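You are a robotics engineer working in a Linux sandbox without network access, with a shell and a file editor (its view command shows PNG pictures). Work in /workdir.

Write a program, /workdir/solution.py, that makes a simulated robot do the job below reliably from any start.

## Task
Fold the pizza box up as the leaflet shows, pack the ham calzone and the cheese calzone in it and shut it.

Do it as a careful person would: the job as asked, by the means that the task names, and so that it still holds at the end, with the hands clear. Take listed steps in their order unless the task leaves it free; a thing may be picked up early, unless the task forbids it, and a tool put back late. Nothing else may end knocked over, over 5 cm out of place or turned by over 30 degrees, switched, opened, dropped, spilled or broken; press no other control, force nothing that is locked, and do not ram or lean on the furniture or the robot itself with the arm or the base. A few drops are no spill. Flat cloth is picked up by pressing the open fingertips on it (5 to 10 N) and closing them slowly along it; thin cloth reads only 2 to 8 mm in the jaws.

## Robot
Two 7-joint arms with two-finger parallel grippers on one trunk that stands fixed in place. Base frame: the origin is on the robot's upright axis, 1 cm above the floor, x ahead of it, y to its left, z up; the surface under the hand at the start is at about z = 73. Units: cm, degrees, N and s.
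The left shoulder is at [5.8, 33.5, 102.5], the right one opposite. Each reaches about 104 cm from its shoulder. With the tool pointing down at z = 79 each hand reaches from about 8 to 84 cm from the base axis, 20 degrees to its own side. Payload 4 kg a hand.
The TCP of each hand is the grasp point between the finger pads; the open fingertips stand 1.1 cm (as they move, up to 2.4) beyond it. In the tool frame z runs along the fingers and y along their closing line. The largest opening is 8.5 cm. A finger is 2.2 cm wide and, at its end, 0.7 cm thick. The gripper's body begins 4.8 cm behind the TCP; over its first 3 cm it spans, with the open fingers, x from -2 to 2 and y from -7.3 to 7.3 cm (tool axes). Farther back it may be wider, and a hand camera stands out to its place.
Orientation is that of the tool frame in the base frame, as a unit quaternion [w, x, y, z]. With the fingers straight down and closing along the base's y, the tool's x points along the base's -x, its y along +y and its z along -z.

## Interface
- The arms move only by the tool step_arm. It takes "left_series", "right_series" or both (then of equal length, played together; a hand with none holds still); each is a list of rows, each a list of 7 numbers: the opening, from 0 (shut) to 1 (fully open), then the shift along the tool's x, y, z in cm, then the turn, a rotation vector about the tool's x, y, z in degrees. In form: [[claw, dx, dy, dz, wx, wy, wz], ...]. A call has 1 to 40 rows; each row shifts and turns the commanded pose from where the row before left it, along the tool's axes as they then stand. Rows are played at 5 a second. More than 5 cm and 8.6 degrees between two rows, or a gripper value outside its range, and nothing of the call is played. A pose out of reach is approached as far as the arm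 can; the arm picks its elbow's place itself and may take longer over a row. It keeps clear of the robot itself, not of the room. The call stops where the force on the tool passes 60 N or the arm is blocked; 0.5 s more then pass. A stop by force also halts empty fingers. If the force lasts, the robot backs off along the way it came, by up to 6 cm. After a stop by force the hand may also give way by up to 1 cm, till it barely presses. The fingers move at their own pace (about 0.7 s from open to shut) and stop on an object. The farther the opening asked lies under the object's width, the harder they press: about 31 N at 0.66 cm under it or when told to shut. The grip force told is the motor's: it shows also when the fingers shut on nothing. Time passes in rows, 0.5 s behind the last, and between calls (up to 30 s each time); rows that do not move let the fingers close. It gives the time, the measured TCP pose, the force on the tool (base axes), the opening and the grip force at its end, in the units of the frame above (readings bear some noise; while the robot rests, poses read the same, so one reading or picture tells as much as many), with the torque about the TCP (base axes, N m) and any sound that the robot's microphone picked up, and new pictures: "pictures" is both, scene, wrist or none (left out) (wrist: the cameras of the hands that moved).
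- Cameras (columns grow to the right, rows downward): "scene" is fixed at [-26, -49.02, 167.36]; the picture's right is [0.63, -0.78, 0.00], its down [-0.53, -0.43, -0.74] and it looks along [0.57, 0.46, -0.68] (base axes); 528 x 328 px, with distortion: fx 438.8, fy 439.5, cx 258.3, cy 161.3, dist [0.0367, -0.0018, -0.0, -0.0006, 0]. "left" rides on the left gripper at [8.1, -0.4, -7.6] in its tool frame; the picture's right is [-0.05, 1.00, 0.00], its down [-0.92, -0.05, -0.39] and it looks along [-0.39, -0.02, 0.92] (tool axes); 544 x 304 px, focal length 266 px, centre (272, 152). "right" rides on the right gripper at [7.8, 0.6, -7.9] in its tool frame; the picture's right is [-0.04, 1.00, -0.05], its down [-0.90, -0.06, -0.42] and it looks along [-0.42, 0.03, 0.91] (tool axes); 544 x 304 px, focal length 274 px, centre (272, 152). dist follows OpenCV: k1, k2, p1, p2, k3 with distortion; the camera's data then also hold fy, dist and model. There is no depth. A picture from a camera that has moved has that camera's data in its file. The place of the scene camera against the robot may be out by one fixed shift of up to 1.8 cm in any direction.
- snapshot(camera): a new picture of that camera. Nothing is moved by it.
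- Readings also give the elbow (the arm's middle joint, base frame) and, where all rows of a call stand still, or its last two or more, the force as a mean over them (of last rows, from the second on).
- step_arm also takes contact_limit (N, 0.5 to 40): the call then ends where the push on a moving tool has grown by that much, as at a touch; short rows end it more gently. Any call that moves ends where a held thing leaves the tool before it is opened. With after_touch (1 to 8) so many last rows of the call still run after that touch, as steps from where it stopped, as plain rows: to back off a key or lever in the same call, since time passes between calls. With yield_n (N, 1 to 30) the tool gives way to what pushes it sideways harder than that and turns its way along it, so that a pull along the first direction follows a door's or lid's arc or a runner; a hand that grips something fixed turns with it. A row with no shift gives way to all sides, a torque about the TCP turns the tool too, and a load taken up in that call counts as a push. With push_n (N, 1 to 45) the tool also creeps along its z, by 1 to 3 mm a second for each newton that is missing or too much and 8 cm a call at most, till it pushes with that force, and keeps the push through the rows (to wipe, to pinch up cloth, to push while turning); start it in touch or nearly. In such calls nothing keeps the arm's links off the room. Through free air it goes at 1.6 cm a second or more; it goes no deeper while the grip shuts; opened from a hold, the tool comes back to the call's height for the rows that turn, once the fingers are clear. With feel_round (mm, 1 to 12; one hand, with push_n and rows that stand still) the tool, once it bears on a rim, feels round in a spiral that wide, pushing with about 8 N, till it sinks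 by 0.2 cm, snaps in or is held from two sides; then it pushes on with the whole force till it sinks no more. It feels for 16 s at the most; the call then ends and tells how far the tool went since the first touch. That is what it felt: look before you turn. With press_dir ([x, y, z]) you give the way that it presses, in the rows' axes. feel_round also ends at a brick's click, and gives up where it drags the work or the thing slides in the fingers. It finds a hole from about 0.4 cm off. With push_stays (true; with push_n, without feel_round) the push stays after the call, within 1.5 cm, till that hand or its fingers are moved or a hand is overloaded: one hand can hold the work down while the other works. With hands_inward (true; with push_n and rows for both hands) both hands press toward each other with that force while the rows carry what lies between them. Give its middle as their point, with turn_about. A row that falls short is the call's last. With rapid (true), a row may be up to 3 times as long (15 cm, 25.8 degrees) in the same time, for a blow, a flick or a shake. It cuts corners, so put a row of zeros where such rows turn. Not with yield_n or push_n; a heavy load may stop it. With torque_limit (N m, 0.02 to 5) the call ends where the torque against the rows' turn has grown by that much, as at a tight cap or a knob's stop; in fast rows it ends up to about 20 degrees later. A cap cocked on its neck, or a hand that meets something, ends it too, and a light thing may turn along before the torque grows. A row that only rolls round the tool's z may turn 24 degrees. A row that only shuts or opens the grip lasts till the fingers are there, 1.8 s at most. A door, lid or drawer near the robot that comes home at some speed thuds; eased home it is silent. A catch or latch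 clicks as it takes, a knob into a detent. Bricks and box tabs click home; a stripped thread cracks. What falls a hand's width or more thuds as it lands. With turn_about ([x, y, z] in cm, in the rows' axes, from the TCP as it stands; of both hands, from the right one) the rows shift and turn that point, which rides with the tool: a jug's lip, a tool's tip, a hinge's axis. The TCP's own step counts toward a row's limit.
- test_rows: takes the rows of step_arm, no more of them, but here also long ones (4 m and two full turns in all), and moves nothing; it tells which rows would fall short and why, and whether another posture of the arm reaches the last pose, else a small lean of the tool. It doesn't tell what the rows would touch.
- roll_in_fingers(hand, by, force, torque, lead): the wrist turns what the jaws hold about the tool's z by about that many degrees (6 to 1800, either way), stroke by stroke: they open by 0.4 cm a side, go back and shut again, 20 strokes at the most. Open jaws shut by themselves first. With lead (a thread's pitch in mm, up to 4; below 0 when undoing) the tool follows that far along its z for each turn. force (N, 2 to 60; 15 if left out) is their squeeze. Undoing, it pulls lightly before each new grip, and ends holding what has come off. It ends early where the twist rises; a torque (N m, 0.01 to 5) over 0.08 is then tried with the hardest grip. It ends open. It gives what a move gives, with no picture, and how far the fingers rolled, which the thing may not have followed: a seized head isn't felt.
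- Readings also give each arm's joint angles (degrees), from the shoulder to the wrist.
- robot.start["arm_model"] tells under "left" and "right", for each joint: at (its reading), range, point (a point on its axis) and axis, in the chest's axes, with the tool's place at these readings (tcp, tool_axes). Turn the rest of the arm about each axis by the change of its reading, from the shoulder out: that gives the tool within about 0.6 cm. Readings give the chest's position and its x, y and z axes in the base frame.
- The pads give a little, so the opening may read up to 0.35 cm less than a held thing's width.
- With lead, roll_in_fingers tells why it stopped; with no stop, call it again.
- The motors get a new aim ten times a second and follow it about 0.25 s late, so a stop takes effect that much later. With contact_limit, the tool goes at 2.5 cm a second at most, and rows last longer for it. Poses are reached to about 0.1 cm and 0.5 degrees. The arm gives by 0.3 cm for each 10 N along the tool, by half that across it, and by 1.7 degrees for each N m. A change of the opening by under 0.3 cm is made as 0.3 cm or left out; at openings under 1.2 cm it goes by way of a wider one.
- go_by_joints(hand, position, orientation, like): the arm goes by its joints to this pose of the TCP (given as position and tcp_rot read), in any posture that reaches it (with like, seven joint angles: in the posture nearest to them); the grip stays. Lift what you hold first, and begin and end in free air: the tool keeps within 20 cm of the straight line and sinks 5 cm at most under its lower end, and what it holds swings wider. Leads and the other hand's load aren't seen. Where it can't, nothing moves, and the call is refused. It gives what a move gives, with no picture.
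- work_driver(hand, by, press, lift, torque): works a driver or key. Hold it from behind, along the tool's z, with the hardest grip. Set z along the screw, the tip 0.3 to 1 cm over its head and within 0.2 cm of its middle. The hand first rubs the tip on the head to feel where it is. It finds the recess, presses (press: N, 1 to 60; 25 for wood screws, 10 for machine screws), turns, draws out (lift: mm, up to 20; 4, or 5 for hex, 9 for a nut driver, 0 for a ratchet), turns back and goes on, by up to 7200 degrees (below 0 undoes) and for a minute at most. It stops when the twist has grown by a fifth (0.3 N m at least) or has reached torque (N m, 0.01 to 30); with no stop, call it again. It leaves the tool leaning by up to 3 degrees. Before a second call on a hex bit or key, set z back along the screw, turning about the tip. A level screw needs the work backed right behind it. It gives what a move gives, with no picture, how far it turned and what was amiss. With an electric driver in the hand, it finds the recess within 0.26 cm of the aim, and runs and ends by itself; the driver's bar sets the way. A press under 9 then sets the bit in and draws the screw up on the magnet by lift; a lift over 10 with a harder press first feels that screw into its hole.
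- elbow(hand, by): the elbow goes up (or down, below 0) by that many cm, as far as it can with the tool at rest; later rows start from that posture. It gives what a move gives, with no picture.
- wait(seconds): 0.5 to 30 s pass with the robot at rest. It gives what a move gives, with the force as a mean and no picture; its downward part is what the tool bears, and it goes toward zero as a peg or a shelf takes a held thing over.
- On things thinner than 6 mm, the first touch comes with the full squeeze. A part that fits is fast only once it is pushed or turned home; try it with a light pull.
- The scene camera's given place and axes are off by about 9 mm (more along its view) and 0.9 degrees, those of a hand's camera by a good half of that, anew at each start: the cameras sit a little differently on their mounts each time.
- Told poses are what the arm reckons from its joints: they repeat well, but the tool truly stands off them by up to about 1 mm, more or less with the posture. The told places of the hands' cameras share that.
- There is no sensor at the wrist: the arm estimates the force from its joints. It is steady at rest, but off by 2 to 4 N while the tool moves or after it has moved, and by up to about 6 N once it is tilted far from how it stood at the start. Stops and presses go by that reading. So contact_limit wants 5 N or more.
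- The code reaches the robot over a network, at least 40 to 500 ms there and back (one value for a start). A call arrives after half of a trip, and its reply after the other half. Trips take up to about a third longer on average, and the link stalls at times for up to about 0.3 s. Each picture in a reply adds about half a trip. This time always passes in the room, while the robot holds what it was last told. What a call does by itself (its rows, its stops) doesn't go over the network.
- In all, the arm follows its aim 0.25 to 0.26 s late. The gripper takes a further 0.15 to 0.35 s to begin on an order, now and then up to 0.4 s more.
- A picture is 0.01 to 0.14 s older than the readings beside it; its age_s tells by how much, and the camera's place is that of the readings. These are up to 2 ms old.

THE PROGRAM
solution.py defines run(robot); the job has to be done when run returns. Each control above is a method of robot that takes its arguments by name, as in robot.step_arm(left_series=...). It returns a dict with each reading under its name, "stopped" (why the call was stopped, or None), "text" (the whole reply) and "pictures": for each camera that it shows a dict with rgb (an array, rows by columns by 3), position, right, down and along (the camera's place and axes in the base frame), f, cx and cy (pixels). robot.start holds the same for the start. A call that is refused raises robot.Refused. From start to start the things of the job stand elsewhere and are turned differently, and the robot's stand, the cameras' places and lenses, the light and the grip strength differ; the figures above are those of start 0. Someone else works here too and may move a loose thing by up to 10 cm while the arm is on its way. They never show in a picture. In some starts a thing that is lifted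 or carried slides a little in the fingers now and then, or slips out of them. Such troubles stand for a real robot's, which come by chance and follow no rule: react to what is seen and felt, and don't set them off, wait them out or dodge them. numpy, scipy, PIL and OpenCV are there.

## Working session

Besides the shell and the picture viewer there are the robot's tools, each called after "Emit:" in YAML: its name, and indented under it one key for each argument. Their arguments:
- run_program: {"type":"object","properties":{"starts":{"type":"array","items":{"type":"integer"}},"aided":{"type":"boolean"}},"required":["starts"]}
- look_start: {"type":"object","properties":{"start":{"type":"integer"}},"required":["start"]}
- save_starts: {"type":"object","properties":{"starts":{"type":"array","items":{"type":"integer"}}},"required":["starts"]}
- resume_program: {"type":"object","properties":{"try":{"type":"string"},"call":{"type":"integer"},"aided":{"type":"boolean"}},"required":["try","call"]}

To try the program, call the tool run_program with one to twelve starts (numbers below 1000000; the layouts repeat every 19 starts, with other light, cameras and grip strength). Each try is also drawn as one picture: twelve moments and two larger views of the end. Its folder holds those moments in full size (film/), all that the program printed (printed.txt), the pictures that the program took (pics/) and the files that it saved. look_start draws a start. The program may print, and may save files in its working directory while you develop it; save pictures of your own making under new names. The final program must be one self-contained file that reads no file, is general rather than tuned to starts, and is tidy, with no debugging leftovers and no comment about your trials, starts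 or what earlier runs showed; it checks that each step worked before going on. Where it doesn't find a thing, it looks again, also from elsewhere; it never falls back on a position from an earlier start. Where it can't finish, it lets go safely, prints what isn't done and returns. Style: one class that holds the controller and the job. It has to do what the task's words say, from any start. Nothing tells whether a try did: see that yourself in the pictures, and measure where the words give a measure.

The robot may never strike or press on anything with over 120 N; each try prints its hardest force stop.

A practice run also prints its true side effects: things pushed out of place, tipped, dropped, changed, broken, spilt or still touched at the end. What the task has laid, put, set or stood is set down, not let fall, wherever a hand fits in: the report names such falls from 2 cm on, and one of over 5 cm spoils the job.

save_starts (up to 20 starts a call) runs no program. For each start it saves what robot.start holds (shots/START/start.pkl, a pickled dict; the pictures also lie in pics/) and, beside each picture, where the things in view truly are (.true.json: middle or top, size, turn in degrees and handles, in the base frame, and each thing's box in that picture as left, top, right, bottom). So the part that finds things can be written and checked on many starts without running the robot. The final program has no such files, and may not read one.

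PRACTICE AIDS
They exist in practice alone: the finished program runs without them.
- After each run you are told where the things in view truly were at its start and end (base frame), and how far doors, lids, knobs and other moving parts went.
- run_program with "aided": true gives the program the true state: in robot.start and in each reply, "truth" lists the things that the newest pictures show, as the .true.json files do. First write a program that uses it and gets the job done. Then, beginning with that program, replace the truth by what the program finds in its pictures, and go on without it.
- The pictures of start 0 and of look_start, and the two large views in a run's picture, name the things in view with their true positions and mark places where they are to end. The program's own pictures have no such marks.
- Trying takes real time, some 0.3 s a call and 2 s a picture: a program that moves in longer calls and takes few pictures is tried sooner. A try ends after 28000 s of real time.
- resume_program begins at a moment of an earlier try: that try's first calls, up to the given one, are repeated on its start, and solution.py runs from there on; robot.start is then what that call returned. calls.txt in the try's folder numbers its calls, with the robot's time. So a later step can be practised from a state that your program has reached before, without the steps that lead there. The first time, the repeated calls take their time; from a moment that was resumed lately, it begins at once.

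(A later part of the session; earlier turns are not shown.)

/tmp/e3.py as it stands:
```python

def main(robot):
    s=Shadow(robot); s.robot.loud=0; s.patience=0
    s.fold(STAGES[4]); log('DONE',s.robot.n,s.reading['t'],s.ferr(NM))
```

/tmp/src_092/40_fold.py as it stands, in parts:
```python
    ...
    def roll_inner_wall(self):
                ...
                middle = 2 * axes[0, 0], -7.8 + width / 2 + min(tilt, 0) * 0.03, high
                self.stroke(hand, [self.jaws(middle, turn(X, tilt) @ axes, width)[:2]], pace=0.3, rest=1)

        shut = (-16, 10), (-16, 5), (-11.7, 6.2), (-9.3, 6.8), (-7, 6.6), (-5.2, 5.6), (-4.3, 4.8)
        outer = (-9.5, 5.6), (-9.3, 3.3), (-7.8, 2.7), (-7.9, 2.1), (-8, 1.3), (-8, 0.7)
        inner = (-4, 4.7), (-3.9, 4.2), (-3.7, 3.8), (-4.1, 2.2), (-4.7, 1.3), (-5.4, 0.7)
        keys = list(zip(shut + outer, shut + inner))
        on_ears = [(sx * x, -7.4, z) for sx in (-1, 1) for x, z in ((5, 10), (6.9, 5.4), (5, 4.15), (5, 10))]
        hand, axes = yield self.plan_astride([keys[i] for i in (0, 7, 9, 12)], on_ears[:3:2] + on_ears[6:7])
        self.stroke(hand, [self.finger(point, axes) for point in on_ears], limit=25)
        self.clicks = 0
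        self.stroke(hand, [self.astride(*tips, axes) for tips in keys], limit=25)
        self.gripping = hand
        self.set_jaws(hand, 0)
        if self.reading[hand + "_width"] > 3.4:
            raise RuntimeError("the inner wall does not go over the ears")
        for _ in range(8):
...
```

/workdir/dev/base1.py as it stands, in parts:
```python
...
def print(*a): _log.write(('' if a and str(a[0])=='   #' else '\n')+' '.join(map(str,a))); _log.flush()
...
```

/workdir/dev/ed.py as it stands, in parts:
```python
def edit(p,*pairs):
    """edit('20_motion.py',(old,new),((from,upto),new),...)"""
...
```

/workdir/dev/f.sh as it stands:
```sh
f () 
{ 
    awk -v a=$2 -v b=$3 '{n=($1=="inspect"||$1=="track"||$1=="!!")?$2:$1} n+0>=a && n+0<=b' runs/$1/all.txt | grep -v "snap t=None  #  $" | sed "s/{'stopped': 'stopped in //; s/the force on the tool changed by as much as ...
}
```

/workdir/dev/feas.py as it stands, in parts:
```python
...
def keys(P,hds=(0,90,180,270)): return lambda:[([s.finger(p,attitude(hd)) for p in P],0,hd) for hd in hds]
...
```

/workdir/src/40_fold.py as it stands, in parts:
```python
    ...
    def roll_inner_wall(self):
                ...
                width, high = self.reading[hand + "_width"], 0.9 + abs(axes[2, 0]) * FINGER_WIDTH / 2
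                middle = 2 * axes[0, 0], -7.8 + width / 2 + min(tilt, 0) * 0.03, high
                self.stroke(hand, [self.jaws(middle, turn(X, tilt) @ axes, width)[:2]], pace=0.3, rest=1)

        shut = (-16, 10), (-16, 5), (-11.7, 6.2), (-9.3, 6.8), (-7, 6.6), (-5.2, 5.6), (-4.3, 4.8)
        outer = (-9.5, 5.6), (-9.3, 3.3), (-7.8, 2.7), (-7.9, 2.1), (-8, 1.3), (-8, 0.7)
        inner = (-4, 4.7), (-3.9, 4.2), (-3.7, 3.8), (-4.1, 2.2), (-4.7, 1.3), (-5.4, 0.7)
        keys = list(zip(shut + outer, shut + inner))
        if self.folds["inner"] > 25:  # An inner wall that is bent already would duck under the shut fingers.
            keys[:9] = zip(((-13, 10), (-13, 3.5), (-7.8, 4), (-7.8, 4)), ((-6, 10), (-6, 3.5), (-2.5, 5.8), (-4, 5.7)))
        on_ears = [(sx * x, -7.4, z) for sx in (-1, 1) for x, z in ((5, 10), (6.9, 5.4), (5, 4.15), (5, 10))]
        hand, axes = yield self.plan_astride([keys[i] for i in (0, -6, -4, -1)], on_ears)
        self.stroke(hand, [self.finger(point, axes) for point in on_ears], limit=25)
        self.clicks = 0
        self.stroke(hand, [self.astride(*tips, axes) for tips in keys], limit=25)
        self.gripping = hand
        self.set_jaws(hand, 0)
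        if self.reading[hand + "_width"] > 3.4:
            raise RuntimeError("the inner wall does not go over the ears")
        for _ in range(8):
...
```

```bash
cd /workdir && cp /tmp/sol_092.py solution.py; . dev/f.sh; R=$(ls runs | tail -1); cat runs/$R/log.txt | cut -c1-150; tail -26 runs/$R/all.txt | sed 's/  */ /g; s/t=[0-9.None]* //' | cut -c1-120
```

```text
261 roll_inner_wall  r c5.1 lean 24 26
!! 290 the tabs do not click home < perform perform roll_inner_wall
268 snap # 
 track 268 0.94 moved[-0. -0.2 0. ] err[-0.2 -0.3 0. ]
269 step r[ 2.1 -7.4 10.7] F[0 0 0] # RFE=84 FW=44 
270 step r[ 6.1 -7.4 10.8] F[-1 -2 -2] # LS=87 RS=87 LFE=83 RFE=82 FW=38 piz[46. 35.3 74.9 21. 0. ] 
271 step r[-1.6 -5.6 6.1] F[-1 -4 3] w4.72 g0 # LS=86 RS=85 LFE=88 RFE=88 FW=78 WT=49 IW=60 
272 step r[-1.2 -6.7 3.3] F[ 0 -4 16] w3.64 g10 # LFE=93 RFE=93 FW=91 WT=57 IW=86 
273 step r[-1. -7. 2.6] F[ 3 -5 10] w3.32 g10 # LS=88 RS=88 WT=77 IW=88 
274 step r[-1.6 -6. 2.2] F[ 0 -1 1] w3.32 g9 # LFE=89 RFE=89 FW=87 WT=69 IW=83 {'stopped': 'stopped in row 4 (right hand
275 step r[-1.6 -6.1 2. ] F[2 1 8] w3.32 g9 # IW=85 
276 step r[-1.6 -5.5 2.5] F[-1 5 14] w3.32 g9 # FW=85 WT=72 IW=66 
277 step r[-1.6 -6.2 2. ] F[0 3 9] w3.32 g9 # FW=87 WT=70 IW=85 
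278 step r[-1.7 -5.5 2.5] F[ 0 6 11] w3.32 g9 # FW=85 WT=72 IW=66 
279 step r[-1.6 -6.2 2. ] F[1 2 8] w3.32 g9 # FW=87 WT=70 IW=85 
280 step r[-1.6 -5.5 2.4] F[-1 6 11] w3.32 g9 # FW=85 WT=73 IW=65 
281 step r[-1.6 -6.2 2. ] F[0 3 6] w3.32 g10 # FW=87 WT=70 IW=84 
282 step r[-1.6 -5.5 2.4] F[-1 5 11] w3.32 g8 # FW=85 WT=73 IW=65 
283 step r[-1.7 -6.2 2. ] F[1 3 6] w3.32 g9 # FW=87 WT=69 IW=85 
284 step r[-1.7 -5.5 2.5] F[ 2 6 13] w3.32 g8 # FW=85 WT=73 IW=65 
285 step r[-1.7 -6.2 2. ] F[-1 2 8] w3.32 g8 # FW=87 WT=70 IW=85 
286 step r[-1.7 -5.5 2.5] F[0 7 9] w3.32 g9 # FW=85 WT=72 IW=65 
287 step r[-1.6 -6.2 2. ] F[1 2 6] w3.32 g9 # FW=87 WT=69 IW=86 
288 step r[-1.7 -5.5 2.4] F[ 0 6 10] w3.32 g9 # FW=85 WT=73 IW=65 
289 step r[-1.7 -6.2 2. ] F[2 3 6] w3.32 g9 # FW=87 WT=69 IW=85 
290 step r[-1.7 -5.5 2.4] F[ 0 5 12] w3.32 g8 # FW=85 WT=72 IW=65 
!! 290 the tabs do not click home < perform perform roll_inner_wall
291 snap # 
```

```bash
cd /workdir/dev && python3 - <<'E'
from ed import edit
edit('40_fold.py',("zip(((-13, 10), (-13, 3.5), (-7.8, 4), (-7.8, 4)), ((-6, 10), (-6, 3.5), (-2.5, 5.8), (-4, 5.7)))","zip(((-13, 10), (-13, 1.5), (-8, 2.7), (-8, 2.7)), ((-6, 10), (-6, 3), (-2.5, 5.6), (-4, 5.4)))"))
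E
cd ..; awk 'length>120' src/*.py; python3 dev/mk.py /tmp/e3.py runs/100_start223/state260.pkl
```

```text
(no output)
```

Emit:
resume_program:
  try: "100_start223"
  call: 260
  aided: true

```text
start 223: the program ran to its end; ended at 866 s after 30 calls; force stops 0; side effects: pizza box is still touched; pizza box front is still touched; pizza box inner is still touched; picture: runs/104_start223/film.png
truly, at the start (base frame, cm): pizza box middle [52.1, 37.0, 74.9], turned -87.0 degrees; ham calzone middle [56.0, 7.6, 77.0], turned 169.0 degrees; pizza box inside top [52.3, 37.0, 75.0], turned -87.0 degrees; cheese calzone middle [59.8, 17.0, 77.0], turned 32.0 degrees; pizza box left front ear middle [41.6, 46.4, 74.9], turned to -0.0 degrees (shut 90.0, open 0.0); pizza box left side middle [51.7, 46.8, 74.9], turned to 0.0 degrees (shut 90.0, open 0.0); pizza box front wall middle [42.3, 36.6, 74.9], turned to -0.0 degrees (shut 90.0, open 0.0); pizza box wall top middle [39.8, 36.5, 74.9], turned to -0.0 degrees (shut 90.0, open 0.0); pizza box inner wall middle [37.3, 36.4, 74.9], turned to -0.0 degrees (shut 90.0, open 0.0); baking board middle [56.7, 12.9, 75.3], turned 156.0 degrees; pizza box left back ear middle [61.4, 47.2, 74.9], turned to 0.0 degrees (shut 90.0, open 0.0); pizza box right front ear middle [42.5, 26.8, 74.9], turned to -0.0 degrees (shut 90.0, open 0.0); pizza box back wall middle [61.9, 37.5, 74.9], turned to -0.0 degrees (shut 90.0, open 0.0); pizza box right side middle [52.5, 27.2, 74.9], turned to 0.0 degrees (shut 90.0, open 0.0); pizza box right back ear middle [62.3, 27.7, 74.9], turned to 0.0 degrees (shut 90.0, open 0.0); pizza box left lid wing middle [71.1, 46.7, 74.9], turned to 0.0 degrees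 (shut 90.0, open 0.0)
truly, at the end (base frame, cm): pizza box middle [46.1, 35.4, 74.9], turned 22.0 degrees; ham calzone middle [56.0, 7.6, 77.0], turned 169.0 degrees; pizza box inside top [46.0, 35.5, 75.0], turned 22.0 degrees; cheese calzone middle [59.8, 17.0, 77.0], turned 32.0 degrees; pizza box left front ear middle [44.2, 26.7, 77.1], turned to 89.8 degrees (shut 90.0, open 0.0); pizza box wall top middle [48.8, 28.5, 79.4], turned to 50.5 degrees (shut 90.0, open 0.0); pizza box inner wall middle [48.7, 29.0, 77.5], turned to 121.8 degrees (shut 90.0, open 0.0); pizza box front wall middle [49.0, 28.3, 77.0], turned to 90.3 degrees (shut 90.0, open 0.0); pizza box back wall middle [42.4, 44.5, 74.9], turned to 0.0 degrees (shut 90.0, open 0.0); pizza box left back ear middle [38.4, 40.3, 77.1], turned to 87.7 degrees (shut 90.0, open 0.0); pizza box right back ear middle [48.2, 44.3, 77.1], turned to 85.8 degrees (shut 90.0, open 0.0); pizza box left side middle [38.9, 32.5, 77.0], turned to 88.2 degrees (shut 90.0, open 0.0); pizza box right side middle [53.3, 38.3, 77.0], turned to 88.2 degrees (shut 90.0, open 0.0); pizza box lid middle [38.9, 53.1, 74.9], turned to -0.0 degrees (shut 90.0, open 0.0); pizza box right lid wing middle [47.0, 56.7, 74.9], turned to 0.4 degrees (shut 90.0, open 0.0); baking board middle [56.7, 12.9, 75.3], turned 156.0 degrees
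truly, parts that move: pizza box left front ear turns from 90 (shut) to 0 (open) degrees: -0 at the start, -0 to 90 on the way, 89.8 at the end; pizza box left side turns from 90 (shut) to 0 (open) degrees: 0 at the start, 0 to 89.7 on the way, 88.2 at the end; pizza box front wall turns from 90 (shut) to 0 (open) degrees: -0 at the start, -0 to 90.6 on the way, 90.3 at the end; pizza box wall top turns from 90 (shut) to 0 (open) degrees: -0 at the start, -0 to 61.1 on the way, 50.5 at the end; pizza box inner wall turns from 90 (shut) to 0 (open) degrees: -0 at the start, -0 to 121.8 on the way, 121.8 at the end; pizza box left back ear turns from 90 (shut) to 0 (open) degrees: 0 at the start, 0 to 87.7 on the way, 87.7 at the end; pizza box right front ear turns from 90 (shut) to 0 (open) degrees: -0 at the start, -0 to 90 on the way, 89.8 at the end; pizza box back wall turns from 90 (shut) to 0 (open) degrees: -0 at the start, -0 to -0 on the way, 0 at the end
```

```bash
cd /workdir && cp /tmp/sol_092.py solution.py; . dev/f.sh; R=$(ls runs | tail -1); cat runs/$R/log.txt | cut -c1-150; sed -n '13,36p' runs/$R/all.txt | sed 's/  */ /g; s/t=[0-9.None]* //' | cut -c1-120
```

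```text
261 roll_inner_wall  r c5.6 lean 24 26
!! 289 the tabs do not click home < perform perform roll_inner_wall
270 step r[ 6. -7.4 10.7] F[ 1 -1 -5] # LS=87 RS=87 LFE=82 RFE=82 FW=38 piz[46. 35.3 74.9 21. 0. ] 
271 step r[-1.8 -5.7 4.5] F[ 0 -3 -2] w6.44 g1 # LS=85 RS=85 LFE=87 RFE=87 FW=72 
272 step r[-1.7 -6.4 1.9] F[-3 -2 5] w2.6 g6 # LFE=89 RFE=89 FW=88 WT=52 IW=100 
273 step r[-1.7 -7.2 1.7] F[-5 -9 4] w0.92 g19 # LS=88 RS=88 FW=91 WT=60 IW=119 
274 step r[-1.7 -7.3 1.7] F[2 1 0] w1.2 g26 # 
275 step r[-1.7 -7. 1.7] F[6 5 0] w1.36 g29 # WT=51 
276 step r[-1.7 -7.3 1.7] F[ 1 -2 2] w1.2 g26 # WT=60 
277 step r[-1.8 -7. 1.7] F[4 3 0] w1.36 g28 # WT=52 IW=121 
278 step r[-1.8 -7.3 1.6] F[-1 -1 3] w1.2 g29 # WT=60 
279 step r[-1.8 -7. 1.6] F[3 3 2] w1.36 g28 # WT=51 
280 step r[-1.8 -7.3 1.6] F[ 1 -3 3] w1.25 g29 # WT=60 
281 step r[-1.8 -7. 1.6] F[2 4 0] w1.36 g28 # WT=51 
282 step r[-1.8 -7.3 1.6] F[ 0 -1 0] w1.2 g26 # WT=60 
283 step r[-1.9 -7. 1.6] F[ 2 3 -1] w1.36 g28 # WT=51 
284 step r[-1.8 -7.3 1.5] F[-2 -2 0] w1.2 g28 # WT=60 
285 step r[-1.8 -7. 1.6] F[1 5 0] w1.36 g29 # WT=51 
286 step r[-1.8 -7.3 1.6] F[-3 -2 2] w1.25 g26 # WT=60 
287 step r[-1.8 -7. 1.6] F[2 4 1] w1.36 g29 # WT=51 
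288 step r[-1.8 -7.3 1.5] F[-1 -3 0] w1.2 g29 # WT=60 
289 step r[-1.8 -7. 1.6] F[3 3 0] w1.32 g28 # WT=50 
!! 289 the tabs do not click home < perform perform roll_inner_wall
290 snap # 
```

```bash
cd /workdir/dev && python3 - <<'E'
from ed import edit
edit('40_fold.py',("""        if self.folds["inner"] > 25:  # An inner wall that is bent already would duck under the shut fingers.
            keys[:9] = zip(((-13, 10), (-13, 1.5), (-8, 2.7), (-8, 2.7)), ((-6, 10), (-6, 3), (-2.5, 5.6), (-4, 5.4)))
""",""),("[keys[i] for i in (0, -6, -4, -1)]","[keys[i] for i in (0, 7, 9, 12)]"))
E
cd ..; python3 dev/mk.py final; diff /tmp/sol_092.py solution.py; cp solution.py /tmp/sol_105.py; rm -rf /tmp/src_105; cp -r src /tmp/src_105
```

```text
63c63
<             "inner": {"front": range(25, 75, 5), "top": (35, 50), "inner": (0, 35)},
---
>             "inner": {"front": range(5, 75, 5), "top": (30, 50), "inner": (0, 30, 58)},
780c780,783
<         """Plans a stroke of the open jaws across the front wall, after one of the shut fingers through `points`."""
---
>         """Plans a stroke of the open jaws across the front wall, after one of the shut fingers through `points`.
> 
>         The holding hand leaves the sides room to lean in, or their ears would stand too high.
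>         """
784c787
<         return self.plan_pair(strokes, self.pin_choices(spots, [self.folds]))
---
>         return self.plan_pair(strokes, self.pin_choices(spots, [self.folds, self.folds | {"side-1": 99, "side1": 99}]))
821c824
<         hand, axes = yield self.plan_astride([keys[i] for i in (0, 7, 9, 12)], on_ears[:3:2] + on_ears[6:7])
---
>         hand, axes = yield self.plan_astride([keys[i] for i in (0, 7, 9, 12)], on_ears)
1150c1153,1156
<         """Keeps the believed fold angles unless the picture agrees clearly better with another outcome of a step."""
---
>         """Keeps the believed fold angles unless the picture agrees clearly better with another outcome of a step.
> 
>         The inner wall can only be locked if its tabs were heard to click.
>         """
1154c1160,1161
<         for folds, bonus in ((self.folds, 2), (self.after(step), 1), (rival, 0)):
---
>         hoped = self.after(step) if step != "inner" or self.clicks else self.folds
>         for folds, bonus in ((self.folds, 2), (hoped, 1), (rival, 0)):
```

Emit:
run_program:
  starts: [318,306,308,315,321,305,319,311,304,307]

```text
start 318: the simulator could not run this start; take another

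start 306: the simulator could not run this start; take another

start 308: the simulator could not run this start; take another

start 315: the simulator could not run this start; take another

start 321: the simulator could not run this start; take another

start 305: the simulator could not run this start; take another

start 319: the simulator could not run this start; take another

start 311: the simulator could not run this start; take another

start 304: the simulator could not run this start; take another

start 307: the simulator could not run this start; take another
```

```bash
cd /workdir; ls runs | tail -3; python3 -c "import solution; print('imports')"; rm -rf __pycache__; sleep 60
```

```text
105_start318
105_start319
105_start321
imports
```

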